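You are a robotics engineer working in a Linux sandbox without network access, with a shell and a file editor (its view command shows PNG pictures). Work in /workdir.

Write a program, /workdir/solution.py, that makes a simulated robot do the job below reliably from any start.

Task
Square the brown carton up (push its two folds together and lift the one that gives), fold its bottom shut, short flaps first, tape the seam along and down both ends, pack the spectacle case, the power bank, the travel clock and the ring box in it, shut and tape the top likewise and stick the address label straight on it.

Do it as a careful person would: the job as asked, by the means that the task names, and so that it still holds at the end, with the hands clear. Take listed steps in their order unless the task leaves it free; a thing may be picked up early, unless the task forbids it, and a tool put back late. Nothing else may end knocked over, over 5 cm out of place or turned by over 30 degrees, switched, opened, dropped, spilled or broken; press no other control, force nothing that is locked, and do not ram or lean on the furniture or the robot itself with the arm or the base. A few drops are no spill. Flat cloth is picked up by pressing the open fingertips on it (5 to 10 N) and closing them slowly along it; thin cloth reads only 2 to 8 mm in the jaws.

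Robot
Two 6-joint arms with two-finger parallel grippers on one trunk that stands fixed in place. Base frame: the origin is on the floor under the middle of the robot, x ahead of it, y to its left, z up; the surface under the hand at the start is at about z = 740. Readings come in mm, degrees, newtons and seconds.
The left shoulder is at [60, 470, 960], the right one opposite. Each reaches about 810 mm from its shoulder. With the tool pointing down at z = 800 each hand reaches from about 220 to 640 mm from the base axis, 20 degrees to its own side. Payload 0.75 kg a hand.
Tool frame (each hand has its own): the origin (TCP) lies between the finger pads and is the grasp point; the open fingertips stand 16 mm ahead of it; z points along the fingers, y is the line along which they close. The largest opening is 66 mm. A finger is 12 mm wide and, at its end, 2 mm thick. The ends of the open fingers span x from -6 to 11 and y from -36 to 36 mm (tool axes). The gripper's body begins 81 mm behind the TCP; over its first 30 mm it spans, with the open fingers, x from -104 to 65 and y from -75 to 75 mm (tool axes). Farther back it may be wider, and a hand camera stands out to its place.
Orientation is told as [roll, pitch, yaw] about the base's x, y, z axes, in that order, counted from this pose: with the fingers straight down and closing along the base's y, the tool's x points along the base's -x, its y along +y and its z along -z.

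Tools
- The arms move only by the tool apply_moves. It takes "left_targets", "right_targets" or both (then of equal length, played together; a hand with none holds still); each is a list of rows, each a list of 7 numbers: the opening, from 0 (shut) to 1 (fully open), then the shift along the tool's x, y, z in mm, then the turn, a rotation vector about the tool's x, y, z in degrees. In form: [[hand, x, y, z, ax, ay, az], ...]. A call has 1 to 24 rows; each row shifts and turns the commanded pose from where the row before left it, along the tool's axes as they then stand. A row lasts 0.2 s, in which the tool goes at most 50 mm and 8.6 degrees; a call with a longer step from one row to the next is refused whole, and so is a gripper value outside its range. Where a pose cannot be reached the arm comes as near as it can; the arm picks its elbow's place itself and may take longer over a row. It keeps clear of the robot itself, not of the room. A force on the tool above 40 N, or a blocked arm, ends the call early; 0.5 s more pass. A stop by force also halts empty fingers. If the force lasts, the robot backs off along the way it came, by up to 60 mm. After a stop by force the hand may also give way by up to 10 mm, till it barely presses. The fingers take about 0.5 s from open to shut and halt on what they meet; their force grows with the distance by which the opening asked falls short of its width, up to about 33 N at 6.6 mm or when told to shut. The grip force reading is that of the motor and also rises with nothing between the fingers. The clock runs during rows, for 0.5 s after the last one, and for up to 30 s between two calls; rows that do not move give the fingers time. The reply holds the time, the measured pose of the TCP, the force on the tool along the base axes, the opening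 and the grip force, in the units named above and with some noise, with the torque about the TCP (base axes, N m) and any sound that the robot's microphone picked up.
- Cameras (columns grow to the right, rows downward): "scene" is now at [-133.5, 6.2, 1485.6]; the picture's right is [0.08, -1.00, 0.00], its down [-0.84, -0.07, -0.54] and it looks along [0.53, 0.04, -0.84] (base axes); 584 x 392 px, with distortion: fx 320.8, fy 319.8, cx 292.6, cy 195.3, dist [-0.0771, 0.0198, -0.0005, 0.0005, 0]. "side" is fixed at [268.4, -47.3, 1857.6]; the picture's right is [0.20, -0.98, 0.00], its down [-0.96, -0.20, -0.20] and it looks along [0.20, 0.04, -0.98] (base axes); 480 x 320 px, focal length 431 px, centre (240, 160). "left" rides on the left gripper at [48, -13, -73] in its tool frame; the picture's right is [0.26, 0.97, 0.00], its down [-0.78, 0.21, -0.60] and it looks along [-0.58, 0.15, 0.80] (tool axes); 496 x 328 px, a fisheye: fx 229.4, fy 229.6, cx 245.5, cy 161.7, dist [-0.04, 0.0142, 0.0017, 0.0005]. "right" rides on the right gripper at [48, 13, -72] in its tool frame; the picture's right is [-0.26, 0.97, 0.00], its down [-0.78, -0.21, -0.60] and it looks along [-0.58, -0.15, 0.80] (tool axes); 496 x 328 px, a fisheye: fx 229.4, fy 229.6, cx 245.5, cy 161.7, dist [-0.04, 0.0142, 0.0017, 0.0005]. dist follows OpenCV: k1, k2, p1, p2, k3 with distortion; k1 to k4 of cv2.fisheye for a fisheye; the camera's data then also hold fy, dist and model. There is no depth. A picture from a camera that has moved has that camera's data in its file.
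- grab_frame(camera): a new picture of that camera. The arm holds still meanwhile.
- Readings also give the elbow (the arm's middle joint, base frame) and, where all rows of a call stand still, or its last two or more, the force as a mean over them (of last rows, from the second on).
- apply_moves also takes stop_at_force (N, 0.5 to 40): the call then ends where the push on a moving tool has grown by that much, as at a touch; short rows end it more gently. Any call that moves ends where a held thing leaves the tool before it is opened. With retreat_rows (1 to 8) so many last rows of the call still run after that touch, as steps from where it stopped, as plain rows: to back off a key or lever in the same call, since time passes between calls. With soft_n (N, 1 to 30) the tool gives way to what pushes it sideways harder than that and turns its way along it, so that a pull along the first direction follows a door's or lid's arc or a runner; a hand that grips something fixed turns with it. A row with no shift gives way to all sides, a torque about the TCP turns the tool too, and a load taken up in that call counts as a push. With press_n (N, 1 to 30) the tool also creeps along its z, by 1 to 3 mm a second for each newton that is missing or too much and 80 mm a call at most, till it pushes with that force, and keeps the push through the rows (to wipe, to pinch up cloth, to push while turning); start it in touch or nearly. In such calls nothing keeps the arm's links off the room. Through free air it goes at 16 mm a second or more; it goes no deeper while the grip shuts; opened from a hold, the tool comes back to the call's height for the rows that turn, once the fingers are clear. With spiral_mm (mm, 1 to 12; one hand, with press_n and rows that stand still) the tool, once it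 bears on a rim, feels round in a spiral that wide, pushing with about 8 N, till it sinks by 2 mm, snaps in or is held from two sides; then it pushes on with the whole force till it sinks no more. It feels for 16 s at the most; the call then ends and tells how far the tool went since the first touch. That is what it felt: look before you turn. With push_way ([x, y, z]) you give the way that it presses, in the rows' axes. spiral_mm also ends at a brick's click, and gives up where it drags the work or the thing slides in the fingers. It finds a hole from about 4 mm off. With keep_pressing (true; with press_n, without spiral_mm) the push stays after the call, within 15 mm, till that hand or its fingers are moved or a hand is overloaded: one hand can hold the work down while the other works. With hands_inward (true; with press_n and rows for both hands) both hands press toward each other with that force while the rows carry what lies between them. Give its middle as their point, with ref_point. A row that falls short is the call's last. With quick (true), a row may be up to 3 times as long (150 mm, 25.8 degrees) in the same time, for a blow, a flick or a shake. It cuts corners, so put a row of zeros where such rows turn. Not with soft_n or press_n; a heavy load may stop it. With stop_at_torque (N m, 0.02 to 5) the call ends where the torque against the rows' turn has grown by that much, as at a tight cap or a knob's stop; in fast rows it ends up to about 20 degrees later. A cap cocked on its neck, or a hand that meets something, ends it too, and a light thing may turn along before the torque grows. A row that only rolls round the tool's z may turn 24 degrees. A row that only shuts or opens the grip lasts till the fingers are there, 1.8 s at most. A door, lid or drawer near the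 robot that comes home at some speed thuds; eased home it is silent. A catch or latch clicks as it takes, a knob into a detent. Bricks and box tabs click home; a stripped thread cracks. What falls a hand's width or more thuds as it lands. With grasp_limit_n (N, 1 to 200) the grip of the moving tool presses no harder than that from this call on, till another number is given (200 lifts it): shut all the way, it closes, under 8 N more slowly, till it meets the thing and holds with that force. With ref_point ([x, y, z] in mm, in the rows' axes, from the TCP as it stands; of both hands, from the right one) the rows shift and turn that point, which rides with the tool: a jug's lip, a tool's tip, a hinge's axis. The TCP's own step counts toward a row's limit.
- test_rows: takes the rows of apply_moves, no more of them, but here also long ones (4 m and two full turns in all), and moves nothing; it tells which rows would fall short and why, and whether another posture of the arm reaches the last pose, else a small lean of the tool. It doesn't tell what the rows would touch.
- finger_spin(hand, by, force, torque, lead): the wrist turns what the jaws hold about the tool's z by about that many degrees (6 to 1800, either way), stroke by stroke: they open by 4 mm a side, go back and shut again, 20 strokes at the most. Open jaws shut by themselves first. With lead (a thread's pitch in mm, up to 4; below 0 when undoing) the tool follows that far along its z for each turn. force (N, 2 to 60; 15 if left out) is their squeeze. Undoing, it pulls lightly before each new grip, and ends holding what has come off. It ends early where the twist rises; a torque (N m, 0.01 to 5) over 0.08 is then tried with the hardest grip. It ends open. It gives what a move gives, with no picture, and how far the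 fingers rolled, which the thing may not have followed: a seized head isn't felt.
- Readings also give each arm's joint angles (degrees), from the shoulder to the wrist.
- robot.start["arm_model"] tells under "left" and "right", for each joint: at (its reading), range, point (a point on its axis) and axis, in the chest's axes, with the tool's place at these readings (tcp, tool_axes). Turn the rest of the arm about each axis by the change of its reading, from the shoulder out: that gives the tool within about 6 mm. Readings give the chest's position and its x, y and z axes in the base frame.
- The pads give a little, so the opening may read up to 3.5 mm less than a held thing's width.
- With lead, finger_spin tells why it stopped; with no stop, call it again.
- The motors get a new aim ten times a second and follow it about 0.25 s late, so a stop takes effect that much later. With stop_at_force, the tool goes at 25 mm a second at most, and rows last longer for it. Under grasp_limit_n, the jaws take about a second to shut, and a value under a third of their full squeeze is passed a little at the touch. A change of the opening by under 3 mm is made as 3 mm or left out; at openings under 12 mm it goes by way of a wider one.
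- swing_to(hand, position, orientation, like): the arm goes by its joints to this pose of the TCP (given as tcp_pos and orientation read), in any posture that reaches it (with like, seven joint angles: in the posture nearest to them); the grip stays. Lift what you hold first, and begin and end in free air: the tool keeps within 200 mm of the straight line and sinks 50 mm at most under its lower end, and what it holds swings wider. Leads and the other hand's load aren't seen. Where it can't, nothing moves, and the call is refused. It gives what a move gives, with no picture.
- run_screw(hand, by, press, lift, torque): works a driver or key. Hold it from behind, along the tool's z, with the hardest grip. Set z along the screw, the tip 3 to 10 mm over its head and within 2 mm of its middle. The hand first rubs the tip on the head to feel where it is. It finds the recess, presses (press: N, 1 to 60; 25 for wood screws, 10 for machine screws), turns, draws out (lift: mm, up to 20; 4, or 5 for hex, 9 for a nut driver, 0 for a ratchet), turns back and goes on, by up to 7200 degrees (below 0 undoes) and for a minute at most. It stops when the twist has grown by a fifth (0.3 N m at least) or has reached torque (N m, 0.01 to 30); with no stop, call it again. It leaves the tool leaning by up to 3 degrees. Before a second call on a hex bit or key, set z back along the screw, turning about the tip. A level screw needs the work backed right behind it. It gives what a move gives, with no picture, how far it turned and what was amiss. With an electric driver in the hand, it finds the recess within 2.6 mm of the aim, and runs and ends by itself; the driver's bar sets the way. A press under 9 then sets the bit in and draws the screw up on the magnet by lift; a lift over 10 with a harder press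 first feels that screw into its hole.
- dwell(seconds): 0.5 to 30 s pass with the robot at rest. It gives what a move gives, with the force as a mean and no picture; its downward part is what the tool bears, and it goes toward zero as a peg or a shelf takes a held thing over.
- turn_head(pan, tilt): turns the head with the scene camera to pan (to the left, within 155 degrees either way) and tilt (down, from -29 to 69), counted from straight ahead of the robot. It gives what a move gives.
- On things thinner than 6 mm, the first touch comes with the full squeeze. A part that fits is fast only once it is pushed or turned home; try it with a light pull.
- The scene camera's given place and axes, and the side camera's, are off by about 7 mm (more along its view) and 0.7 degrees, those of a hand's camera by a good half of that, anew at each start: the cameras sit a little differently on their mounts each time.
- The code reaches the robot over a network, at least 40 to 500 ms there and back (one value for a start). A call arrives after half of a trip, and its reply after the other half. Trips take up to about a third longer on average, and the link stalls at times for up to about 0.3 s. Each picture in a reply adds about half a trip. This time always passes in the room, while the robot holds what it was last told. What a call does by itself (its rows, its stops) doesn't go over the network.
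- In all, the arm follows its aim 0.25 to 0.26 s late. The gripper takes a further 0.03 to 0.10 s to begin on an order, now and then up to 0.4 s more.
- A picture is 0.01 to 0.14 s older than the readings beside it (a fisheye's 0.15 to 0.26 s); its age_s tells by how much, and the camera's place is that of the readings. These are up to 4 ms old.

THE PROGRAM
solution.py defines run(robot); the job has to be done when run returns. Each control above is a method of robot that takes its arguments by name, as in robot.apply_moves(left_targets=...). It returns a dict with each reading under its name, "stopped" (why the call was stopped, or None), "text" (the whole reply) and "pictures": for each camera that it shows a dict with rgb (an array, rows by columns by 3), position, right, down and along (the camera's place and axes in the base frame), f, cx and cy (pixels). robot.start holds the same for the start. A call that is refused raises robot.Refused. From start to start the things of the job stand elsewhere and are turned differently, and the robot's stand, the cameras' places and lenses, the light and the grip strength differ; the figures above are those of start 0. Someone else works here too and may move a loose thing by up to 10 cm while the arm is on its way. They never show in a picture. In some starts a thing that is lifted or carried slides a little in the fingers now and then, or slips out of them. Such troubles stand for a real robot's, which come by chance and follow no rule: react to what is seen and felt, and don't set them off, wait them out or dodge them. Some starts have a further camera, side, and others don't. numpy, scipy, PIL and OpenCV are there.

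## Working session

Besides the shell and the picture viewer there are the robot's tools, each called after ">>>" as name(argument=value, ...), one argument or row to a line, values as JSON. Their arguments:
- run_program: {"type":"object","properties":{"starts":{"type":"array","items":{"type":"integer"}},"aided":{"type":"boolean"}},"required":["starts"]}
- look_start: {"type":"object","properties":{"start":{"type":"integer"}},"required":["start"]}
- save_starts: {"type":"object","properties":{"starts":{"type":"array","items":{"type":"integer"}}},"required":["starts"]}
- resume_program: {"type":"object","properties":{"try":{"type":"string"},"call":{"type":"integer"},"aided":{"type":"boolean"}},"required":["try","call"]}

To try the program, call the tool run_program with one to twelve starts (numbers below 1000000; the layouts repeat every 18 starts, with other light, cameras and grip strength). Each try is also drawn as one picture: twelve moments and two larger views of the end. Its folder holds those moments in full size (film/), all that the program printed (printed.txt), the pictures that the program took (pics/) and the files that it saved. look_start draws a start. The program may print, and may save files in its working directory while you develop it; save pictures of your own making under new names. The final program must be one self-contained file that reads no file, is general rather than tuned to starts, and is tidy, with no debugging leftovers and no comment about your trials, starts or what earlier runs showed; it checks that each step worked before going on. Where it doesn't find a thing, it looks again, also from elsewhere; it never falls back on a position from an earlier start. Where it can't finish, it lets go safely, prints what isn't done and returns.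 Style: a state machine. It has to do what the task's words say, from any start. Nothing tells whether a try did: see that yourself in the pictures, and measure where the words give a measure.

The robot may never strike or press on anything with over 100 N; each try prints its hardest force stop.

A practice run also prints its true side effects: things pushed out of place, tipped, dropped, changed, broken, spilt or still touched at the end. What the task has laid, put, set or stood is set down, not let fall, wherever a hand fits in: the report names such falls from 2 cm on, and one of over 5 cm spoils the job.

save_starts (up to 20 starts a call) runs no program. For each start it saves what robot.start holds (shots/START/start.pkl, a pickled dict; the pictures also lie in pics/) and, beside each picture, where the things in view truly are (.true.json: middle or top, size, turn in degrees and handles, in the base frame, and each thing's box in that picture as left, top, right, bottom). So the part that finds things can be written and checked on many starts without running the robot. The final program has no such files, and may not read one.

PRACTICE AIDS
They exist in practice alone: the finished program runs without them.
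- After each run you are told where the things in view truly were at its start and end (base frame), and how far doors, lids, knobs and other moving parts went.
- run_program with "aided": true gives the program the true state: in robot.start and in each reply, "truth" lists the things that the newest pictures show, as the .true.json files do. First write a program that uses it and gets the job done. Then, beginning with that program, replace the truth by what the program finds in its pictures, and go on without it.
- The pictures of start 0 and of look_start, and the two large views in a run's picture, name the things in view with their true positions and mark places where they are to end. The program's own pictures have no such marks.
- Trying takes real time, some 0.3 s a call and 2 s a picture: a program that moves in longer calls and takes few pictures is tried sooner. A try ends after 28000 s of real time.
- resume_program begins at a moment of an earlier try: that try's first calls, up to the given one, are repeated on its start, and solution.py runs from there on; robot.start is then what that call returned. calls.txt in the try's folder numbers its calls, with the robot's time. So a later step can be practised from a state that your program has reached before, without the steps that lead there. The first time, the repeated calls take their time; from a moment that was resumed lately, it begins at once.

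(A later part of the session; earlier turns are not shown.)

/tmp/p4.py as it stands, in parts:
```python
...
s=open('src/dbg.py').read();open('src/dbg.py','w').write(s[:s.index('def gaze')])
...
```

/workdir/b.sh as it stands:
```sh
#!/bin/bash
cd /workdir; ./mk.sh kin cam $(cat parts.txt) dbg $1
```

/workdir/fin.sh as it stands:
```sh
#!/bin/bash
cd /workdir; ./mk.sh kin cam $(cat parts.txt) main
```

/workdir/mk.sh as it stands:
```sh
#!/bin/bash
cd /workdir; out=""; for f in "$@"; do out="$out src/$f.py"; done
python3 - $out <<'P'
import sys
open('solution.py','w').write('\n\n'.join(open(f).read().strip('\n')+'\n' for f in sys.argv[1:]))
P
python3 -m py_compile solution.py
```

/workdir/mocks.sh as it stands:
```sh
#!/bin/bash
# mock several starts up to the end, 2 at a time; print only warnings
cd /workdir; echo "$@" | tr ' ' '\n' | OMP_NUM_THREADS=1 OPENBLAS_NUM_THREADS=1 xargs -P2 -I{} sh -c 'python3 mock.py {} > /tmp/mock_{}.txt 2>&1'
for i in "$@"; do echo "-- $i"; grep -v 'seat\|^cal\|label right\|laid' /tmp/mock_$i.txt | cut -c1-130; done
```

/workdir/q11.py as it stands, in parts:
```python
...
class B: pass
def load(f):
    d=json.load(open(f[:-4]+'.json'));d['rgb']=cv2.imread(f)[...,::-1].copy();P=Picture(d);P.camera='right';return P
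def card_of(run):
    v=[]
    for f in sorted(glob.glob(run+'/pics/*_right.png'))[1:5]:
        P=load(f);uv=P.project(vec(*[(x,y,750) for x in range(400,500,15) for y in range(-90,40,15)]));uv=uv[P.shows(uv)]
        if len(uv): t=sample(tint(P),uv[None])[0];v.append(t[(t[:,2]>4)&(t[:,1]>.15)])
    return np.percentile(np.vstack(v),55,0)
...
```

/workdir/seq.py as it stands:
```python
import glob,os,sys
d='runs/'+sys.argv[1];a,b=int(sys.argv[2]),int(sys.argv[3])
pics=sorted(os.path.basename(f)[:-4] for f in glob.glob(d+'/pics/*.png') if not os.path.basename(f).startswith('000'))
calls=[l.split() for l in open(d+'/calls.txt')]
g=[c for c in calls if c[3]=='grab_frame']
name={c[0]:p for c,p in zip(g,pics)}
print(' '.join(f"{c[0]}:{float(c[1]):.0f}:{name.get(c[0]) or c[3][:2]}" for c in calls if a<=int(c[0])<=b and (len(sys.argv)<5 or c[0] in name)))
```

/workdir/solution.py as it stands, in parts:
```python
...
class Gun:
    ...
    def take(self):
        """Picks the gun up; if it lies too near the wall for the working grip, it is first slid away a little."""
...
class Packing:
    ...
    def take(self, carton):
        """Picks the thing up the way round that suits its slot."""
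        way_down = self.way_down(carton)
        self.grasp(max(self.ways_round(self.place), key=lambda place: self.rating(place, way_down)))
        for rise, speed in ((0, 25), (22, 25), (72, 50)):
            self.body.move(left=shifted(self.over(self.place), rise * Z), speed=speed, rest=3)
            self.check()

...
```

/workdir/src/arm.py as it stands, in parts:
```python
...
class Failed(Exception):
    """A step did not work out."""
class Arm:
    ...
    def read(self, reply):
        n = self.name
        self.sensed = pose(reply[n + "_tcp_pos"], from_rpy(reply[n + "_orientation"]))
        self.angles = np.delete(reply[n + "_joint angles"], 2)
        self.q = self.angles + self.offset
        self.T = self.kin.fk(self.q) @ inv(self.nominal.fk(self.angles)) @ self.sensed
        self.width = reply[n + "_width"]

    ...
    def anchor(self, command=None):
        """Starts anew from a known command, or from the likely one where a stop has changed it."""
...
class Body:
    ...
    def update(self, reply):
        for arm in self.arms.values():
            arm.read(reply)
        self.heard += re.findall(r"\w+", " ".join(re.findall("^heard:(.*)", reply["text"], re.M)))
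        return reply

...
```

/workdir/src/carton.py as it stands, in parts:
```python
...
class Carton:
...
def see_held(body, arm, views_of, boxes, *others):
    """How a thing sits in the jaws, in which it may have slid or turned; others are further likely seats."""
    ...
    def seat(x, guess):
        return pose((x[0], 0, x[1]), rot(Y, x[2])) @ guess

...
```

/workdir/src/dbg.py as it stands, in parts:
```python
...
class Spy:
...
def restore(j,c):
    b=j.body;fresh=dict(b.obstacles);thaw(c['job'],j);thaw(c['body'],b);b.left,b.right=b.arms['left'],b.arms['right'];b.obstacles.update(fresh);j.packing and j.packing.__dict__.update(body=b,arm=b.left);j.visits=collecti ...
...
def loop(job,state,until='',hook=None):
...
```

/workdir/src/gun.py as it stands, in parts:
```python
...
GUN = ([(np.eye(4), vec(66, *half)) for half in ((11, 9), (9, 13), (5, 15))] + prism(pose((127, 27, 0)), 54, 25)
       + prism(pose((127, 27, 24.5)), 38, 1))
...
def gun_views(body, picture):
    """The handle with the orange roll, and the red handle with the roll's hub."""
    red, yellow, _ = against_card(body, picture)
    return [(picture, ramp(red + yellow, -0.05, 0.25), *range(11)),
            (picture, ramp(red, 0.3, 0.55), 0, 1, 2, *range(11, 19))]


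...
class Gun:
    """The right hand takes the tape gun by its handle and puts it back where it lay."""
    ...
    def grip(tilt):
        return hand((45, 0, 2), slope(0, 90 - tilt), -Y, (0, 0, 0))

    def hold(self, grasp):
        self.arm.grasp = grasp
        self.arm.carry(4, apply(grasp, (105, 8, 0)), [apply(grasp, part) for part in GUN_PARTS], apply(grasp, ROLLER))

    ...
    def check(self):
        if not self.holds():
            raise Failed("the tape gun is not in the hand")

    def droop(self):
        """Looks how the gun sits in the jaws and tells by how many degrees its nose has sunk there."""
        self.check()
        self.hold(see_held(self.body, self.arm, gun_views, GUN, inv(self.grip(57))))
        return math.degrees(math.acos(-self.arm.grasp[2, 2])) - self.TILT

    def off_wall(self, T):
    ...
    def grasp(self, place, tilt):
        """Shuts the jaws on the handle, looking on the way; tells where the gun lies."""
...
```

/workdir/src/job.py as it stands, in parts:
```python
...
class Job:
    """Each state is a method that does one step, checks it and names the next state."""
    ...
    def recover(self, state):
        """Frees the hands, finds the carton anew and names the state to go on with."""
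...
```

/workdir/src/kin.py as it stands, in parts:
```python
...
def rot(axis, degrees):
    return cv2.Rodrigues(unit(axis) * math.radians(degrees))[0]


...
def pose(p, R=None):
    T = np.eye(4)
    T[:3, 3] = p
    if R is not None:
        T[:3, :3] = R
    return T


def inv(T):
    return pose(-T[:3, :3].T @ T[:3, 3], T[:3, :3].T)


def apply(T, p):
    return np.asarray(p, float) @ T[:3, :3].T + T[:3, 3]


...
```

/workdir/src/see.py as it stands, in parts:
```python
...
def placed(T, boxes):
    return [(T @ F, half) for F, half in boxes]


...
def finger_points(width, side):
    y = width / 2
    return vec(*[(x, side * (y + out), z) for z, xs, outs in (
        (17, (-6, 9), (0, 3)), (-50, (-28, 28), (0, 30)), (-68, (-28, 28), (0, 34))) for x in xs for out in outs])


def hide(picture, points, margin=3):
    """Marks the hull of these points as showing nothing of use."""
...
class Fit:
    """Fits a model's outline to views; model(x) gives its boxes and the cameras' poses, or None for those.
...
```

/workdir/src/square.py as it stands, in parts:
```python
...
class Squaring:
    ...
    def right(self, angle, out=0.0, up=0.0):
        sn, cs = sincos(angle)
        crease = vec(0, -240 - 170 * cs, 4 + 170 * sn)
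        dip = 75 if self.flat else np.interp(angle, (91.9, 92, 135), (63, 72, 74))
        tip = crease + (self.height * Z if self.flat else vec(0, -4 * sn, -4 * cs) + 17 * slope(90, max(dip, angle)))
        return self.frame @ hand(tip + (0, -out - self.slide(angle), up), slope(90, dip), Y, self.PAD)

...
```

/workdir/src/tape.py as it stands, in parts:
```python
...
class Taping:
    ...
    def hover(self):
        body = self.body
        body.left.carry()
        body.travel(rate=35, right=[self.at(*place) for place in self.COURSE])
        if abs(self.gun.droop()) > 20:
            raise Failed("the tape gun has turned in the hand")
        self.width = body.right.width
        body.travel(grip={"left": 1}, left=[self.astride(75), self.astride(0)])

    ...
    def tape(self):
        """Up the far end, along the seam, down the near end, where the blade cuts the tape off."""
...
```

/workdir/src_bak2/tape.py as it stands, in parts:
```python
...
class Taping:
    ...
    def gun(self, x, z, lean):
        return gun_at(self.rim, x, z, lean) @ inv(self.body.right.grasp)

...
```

```bash
cd /workdir && python - <<'E'
import pickle,numpy as np
np.set_printoptions(precision=1,suppress=True,linewidth=200)
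R=pickle.load(open('/tmp/q11.pkl','rb'))
R=[(f,r) for f,r in R if r[r[:,1].argmax(),4]<30 and r[:,1].max()>17]
print(len(R))
for f,r in R:
    if r[r[:,1].argmax(),2]>19: print(f[5:-10],r[:,1],r[:,2])
for name,seats in (('all',[0,1,2,3,4,5]),('0134',[0,1,3,4]),('014',[0,1,4])):
    n=0;big=[]
    for f,r in R:
        o=r[r[:2,0].argmax()];s=r[seats];b=s[s[:,1].argmax()]
        if abs(b[2]-o[2])>4 or abs(b[4]-o[4])>5 or abs(b[3]-o[3])>5: big.append('%s %d>%d d%d>%d z%d>%d'%(f[9:-10].replace('/pics','').replace('start',''),o[1],b[1],o[2],b[2],o[4],b[4]))
    print(name,len(big),'; '.join(big) if name=='0134' else '')
E
```

```text
214
102_start105/pics/249 [ 3.  5.  6.  7. 21. 24.] [-3.7  7.8 -2.   6.6 26.5 24.7]
102_start106/pics/244 [ 9.  4.  6.  3. 18. 16.] [-4.2  9.7  1.   6.3 28.4 26.9]
114_start129/pics/234 [15. 18. 39. 60. 66. 62.] [ 8.9 13.5 13.1 24.6 25.  24.7]
114_start129/pics/240 [22. 15. 25. 40. 60. 60.] [-5.3 17.3  5.1 18.6 25.  24.8]
114_start129/pics/292 [21. 16. 54. 74. 74. 74.] [15.5 20.7 23.  24.6 24.6 24.6]
all 15 
0134 17 102/239 37>37 d0>-8 z9>21; 102/567 36>41 d0>-8 z8>21; 102/618 43>53 d2>-3 z6>16; 103/239 68>72 d-4>0 z12>6; 103/610 50>61 d-3>1 z11>5; 105/249 5>21 d7>26 z0>21; 106/244 9>18 d-4>28 z0>23; 122/239 37>40 d1>5 z1>-1; 125/236 62>67 d-4>0 z12>5; 125/571 67>77 d-5>0 z11>5; 654322/568 48>56 d-3>0 z13>7; 77140/250 48>50 d-4>0 z6>14; 999998/235 52>55 d-4>0 z11>17; 129/234 18>66 d13>25 z2>23; 129/240 22>60 d-5>24 z4>23; 129/292 21>74 d15>24 z2>21; 129/331 56>62 d1>-5 z2>8
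014 13 
```

```bash
cd /workdir && python - <<'E'
s=open('src/gun.py').read()
s=s.replace('''        self.hold(see_held(self.body, self.arm, gun_views, GUN, inv(self.grip(57))))
        return math.degrees(math.acos(-self.arm.grasp[2, 2])) - self.TILT
''','''        self.hold(see_held(self.body, self.arm, gun_views, GUN, inv(self.grip(57)), inv(self.grip(69))))
        return math.degrees(math.acos(-self.arm.grasp[2, 2])) - self.TILT

    def check_seat(self):
        if abs(self.droop()) > 20:
            raise Failed("the tape gun has turned in the hand")
''')
s=s.replace('''            self.check()
        self.droop()
''','''            self.check()
        self.check_seat()
''')
open('src/gun.py','w').write(s)
s=open('src/tape.py').read()
s=s.replace('''        if abs(self.gun.droop()) > 20:
            raise Failed("the tape gun has turned in the hand")
''','''        self.gun.check_seat()
''')
open('src/tape.py','w').write(s)
E
python - <<'E'
import pickle,numpy as np
R=pickle.load(open('/tmp/q11.pkl','rb'))
R=[(f,r) for f,r in R if r[r[:,1].argmax(),4]<30 and r[:,1].max()>17]
big=[]
for f,r in R:
    o=r[r[:2,0].argmax()];s=r[[0,1,4]];b=s[s[:,0].argmax()]
    if abs(b[2]-o[2])>4 or abs(b[4]-o[4])>5 or abs(b[3]-o[3])>5: big.append('%s %d>%d d%d>%d z%d>%d'%(f[9:-10].replace('/pics','').replace('start',''),o[1],b[1],o[2],b[2],o[4],b[4]))
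print('; '.join(big))
E
python seq.py 102_start106 150 330 p; python seq.py 102_start105 150 330 p
cat > /tmp/t.py <<'E'
exec(open('/workdir/q11.py').read().split("SEATS=")[0])
run='runs/114_start129';b=B();b.card={'right':card_of(run)}
for n in ('234','240','292'):
    P=load(run+'/pics/%s_right.png'%n);T=pose((0,0,1500));P.T=T@M
    for sd in(-1,1): hide(P,apply(T,finger_points(22,sd)),7)
    g=inv(Gun.grip(69));seat=lambda x:pose((x[0],0,x[1]),rot(Y,x[2]))@g
    F=Fit(lambda x:(placed(T@seat(x),GUN),None),gun_views(b,P),(0,0,0),(4,4,4),(24,12,6,3));s=seat(F.x)
    print(n,round(F.share,2),math.degrees(math.acos(-s[2,2]))-45,inv(s)[:3,3].round())
E
python /tmp/t.py
```

```text
103/239 68>72 d-4>0 z12>6; 103/610 50>61 d-3>1 z11>5; 105/249 5>21 d7>26 z0>21; 106/244 9>18 d-4>28 z0>23; 122/239 37>40 d1>5 z1>-1; 125/236 62>67 d-4>0 z12>5; 125/571 67>77 d-5>0 z11>5; 654322/568 48>56 d-3>0 z13>7; 129/234 18>66 d13>25 z2>23; 129/240 22>60 d-5>24 z4>23; 129/292 21>74 d15>24 z2>21
166:436:200_scene 168:442:202_scene 187:486:222_scene 188:487:223_scene 193:499:228_right 196:503:231_right 208:527:244_right 211:531:247_right 220:547:257_right 226:564:263_right 228:571:265_scene 276:698:316_right 285:722:326_scene 286:723:327_scene 290:732:331_right 298:760:339_scene 319:811:361_scene 320:812:362_scene 321:812:363_scene 322:813:364_scene 327:825:369_left 330:829:372_left
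157:363:187_scene 159:368:189_scene 172:395:203_scene 175:403:206_scene 189:444:221_scene 191:450:223_scene 209:488:242_scene 210:489:243_scene 216:501:249_right 219:504:252_right 234:533:268_scene 235:533:269_scene 241:546:275_right 244:549:278_right 250:560:284_right 256:576:291_right 258:581:293_scene 306:697:344_right 314:719:352_scene 315:719:353_scene 319:728:357_right 327:753:365_scene
234 0.6 25.082827677516093 [44.  0. 24.]
240 0.55 25.002473411647188 [45.  0. 23.]
292 0.62 24.622184678978257 [45.  0. 21.]
```

```bash
cd /workdir && ls runs/117_start129/k_tape*; cat > src/e53.py <<'E'
def run(robot):
    spy=Spy(robot);j=Job(spy);spy.b=j.body;b=j.body
    c=pickle.load(open('/workdir/runs/117_start129/k_tape_198.pkl','rb'));restore(j,c);spy.n=spy.at=199;b.update(robot.start)
    for a in b.arms.values(): a.anchor()
    j.gun.hold(inv(j.gun.grip(45)))
    try: j.gun.check_seat();state='tape'
    except Failed as e: print(e,inv(b.right.grasp)[:3,3].round());state=j.recover('take_gun')
    print(loop(j,state,'flip',lambda s:print(s,spy.n)),j.undone[:1])
E
./b.sh e53
```

```text
runs/117_start129/k_tape_198.pkl
runs/117_start129/k_tape_528.pkl
```

>>> resume_program(
  try="114_start129",
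  call=199,
)

```text
start 129: the program ran to its end; ended at 726 s after 110 calls; force stops 0; side effects: none; picture: runs/118_start129/film.png
truly, at the start (base frame, mm): spectacle case middle [449.0, 235.0, 757.0], turned 16.0 degrees; brown carton inside top [455.0, 16.0, 828.0], turned -94.0 degrees; power bank middle [585.0, 333.0, 751.0], turned -65.0 degrees; travel clock middle [317.0, 258.0, 753.0], turned 83.0 degrees; ring box middle [486.0, 355.0, 757.0], turned -104.0 degrees; address label middle [644.0, -387.0, 815.0], turned -86.0 degrees; brown carton back bottom flap middle [395.0, -150.0, 752.0], turned to 0.0 degrees (shut 90.0, open 0.0); brown carton front bottom flap middle [406.0, 19.0, 742.0], turned to 0.0 degrees (shut 90.0, open 0.0); brown carton left bottom flap middle [412.0, 54.0, 749.0], turned to 0.0 degrees (shut 90.0, open 0.0); brown carton back wall middle [489.0, -156.0, 752.0], turned to 178.0 degrees (shut 90.0, open 0.0); brown carton left wall middle [502.0, 48.0, 749.0], turned to 2.0 degrees (shut 90.0, open 0.0); brown carton back top flap middle [582.0, -163.0, 752.0], turned to 0.0 degrees (shut 90.0, open 0.0); brown carton front top flap middle [593.0, 7.0, 742.0], turned to 0.0 degrees (shut 90.0, open 0.0); brown carton left top flap middle [592.0, 42.0, 749.0], turned to 0.0 degrees (shut 90.0, open 0.0); red tape gun middle [399.0, -410.0, 769.0], turned 44.0 degrees; carton leaflet middle [774.0, -41.0, 873.0], turned -102.0 degrees
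truly, at the end (base frame, mm): brown carton middle [307.0, -152.0, 876.0], turned -36.0 degrees; spectacle case middle [449.0, 235.0, 757.0], turned 16.0 degrees; brown carton inside top [358.0, -82.0, 921.0], turned -36.0 degrees; power bank middle [585.0, 333.0, 751.0], turned -65.0 degrees; travel clock middle [317.0, 258.0, 753.0], turned 83.0 degrees; ring box middle [486.0, 355.0, 757.0], turned -104.0 degrees; address label middle [644.0, -387.0, 815.0], turned -86.0 degrees
truly, parts that move: brown carton back bottom flap turns from 90 (shut) to 0 (open) degrees: 0 at the start, 0 to 90.3 on the way, 90.2 at the end; brown carton front bottom flap turns from 90 (shut) to 0 (open) degrees: 0 at the start, 0 to 90.3 on the way, 90.2 at the end; brown carton left bottom flap turns from 90 (shut) to 0 (open) degrees: 0 at the start, -0.1 to 148.1 on the way, 90.1 at the end; brown carton back wall turns from 90 (shut) to 0 (open) degrees: 178 at the start, 45 to 178 on the way, 91.4 at the end; brown carton left wall turns from 90 (shut) to 0 (open) degrees: 2 at the start, 2 to 135 on the way, 88.6 at the end; brown carton back top flap turns from 90 (shut) to 0 (open) degrees: 0 at the start, -0.8 to 1.1 on the way, 0.7 at the end; brown carton front top flap turns from 90 (shut) to 0 (open) degrees: 0 at the start, 0 to 2.5 on the way, 0.9 at the end; brown carton left top flap turns from 90 (shut) to 0 (open) degrees: 0 at the start, 0 to 0 on the way, 0 at the end
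the tape gun has turned in the hand [44.  0. 21.]
lay_gun 203
take_gun 219
tape 236
lay_gun 284
check_tape 296
flip ['pack the spectacle case']
```

```bash
cd /workdir && ./b.sh whole && ./mocks.sh 4 15; ./fin.sh && cp solution.py sol_119.py && mkdir -p src_bak7 && cp src/*.py src_bak7/ && md5sum solution.py && awk 'length>120' solution.py | wc -l; diff sol_114.py solution.py
```

```text
-- 4
done
mock done t=1186 calls=557
-- 15
done
mock done t=1215 calls=569
5142821537757f30ef99aaeefbe6a6d3  solution.py
0
680c680
<             self.swing(n, np.r_[PARK, ends[n][3:]])
---
>             self.bend_over(n, np.r_[PARK, ends[n][3:]])
765a766,775
>     def bend_over(self, name, q):
>         """Swings a wrist through its straight position to these joints or, if that is refused, only just through."""
>         try:
>             self.swing(name, q)
>         except self.robot.Refused:
>             q = self.arms[name].q_goal.copy()
>             q[4] = math.copysign(22, q[4])
>             self.joints({name: q})
>             self.swing(name, q * (1, 1, 1, 1, -1, 1))
> 
1393c1403
<         self.hold(see_held(self.body, self.arm, gun_views, GUN, inv(self.grip(57))))
---
>         self.hold(see_held(self.body, self.arm, gun_views, GUN, inv(self.grip(57)), inv(self.grip(69))))
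1395a1406,1409
>     def check_seat(self):
>         if abs(self.droop()) > 20:
>             raise Failed("the tape gun has turned in the hand")
> 
1444c1458
<         self.droop()
---
>         self.check_seat()
1505,1506c1519
<         if abs(self.gun.droop()) > 20:
<             raise Failed("the tape gun has turned in the hand")
---
>         self.gun.check_seat()
1879a1893
>         """Brings the label beside the carton, where the arm does not hide that."""
1881c1895
<         self.body.travel(rate=35, right=[self.arc(46, 50), self.arc(10)])
---
>         self.body.travel(rate=35, right=[shifted(self.arc(46, 50), (60, -200, 20)), self.arc(46, 50), self.arc(10)])
1885a1900
>         body.move(right=self.arc(46, 50), speed=80, rest=0)
1969c1984
<     def confirm(self, *outcomes, within=14):
---
>     def confirm(self, *outcomes):
1975c1990
<         if seen is None or distance(seen.frame, self.carton.frame) > within + 5 * self.alarms:
---
>         if seen is None or distance(seen.frame, self.carton.frame) > 14 + 5 * self.alarms:
2152c2167
<         self.confirm(within=25)
---
>         self.confirm()
```

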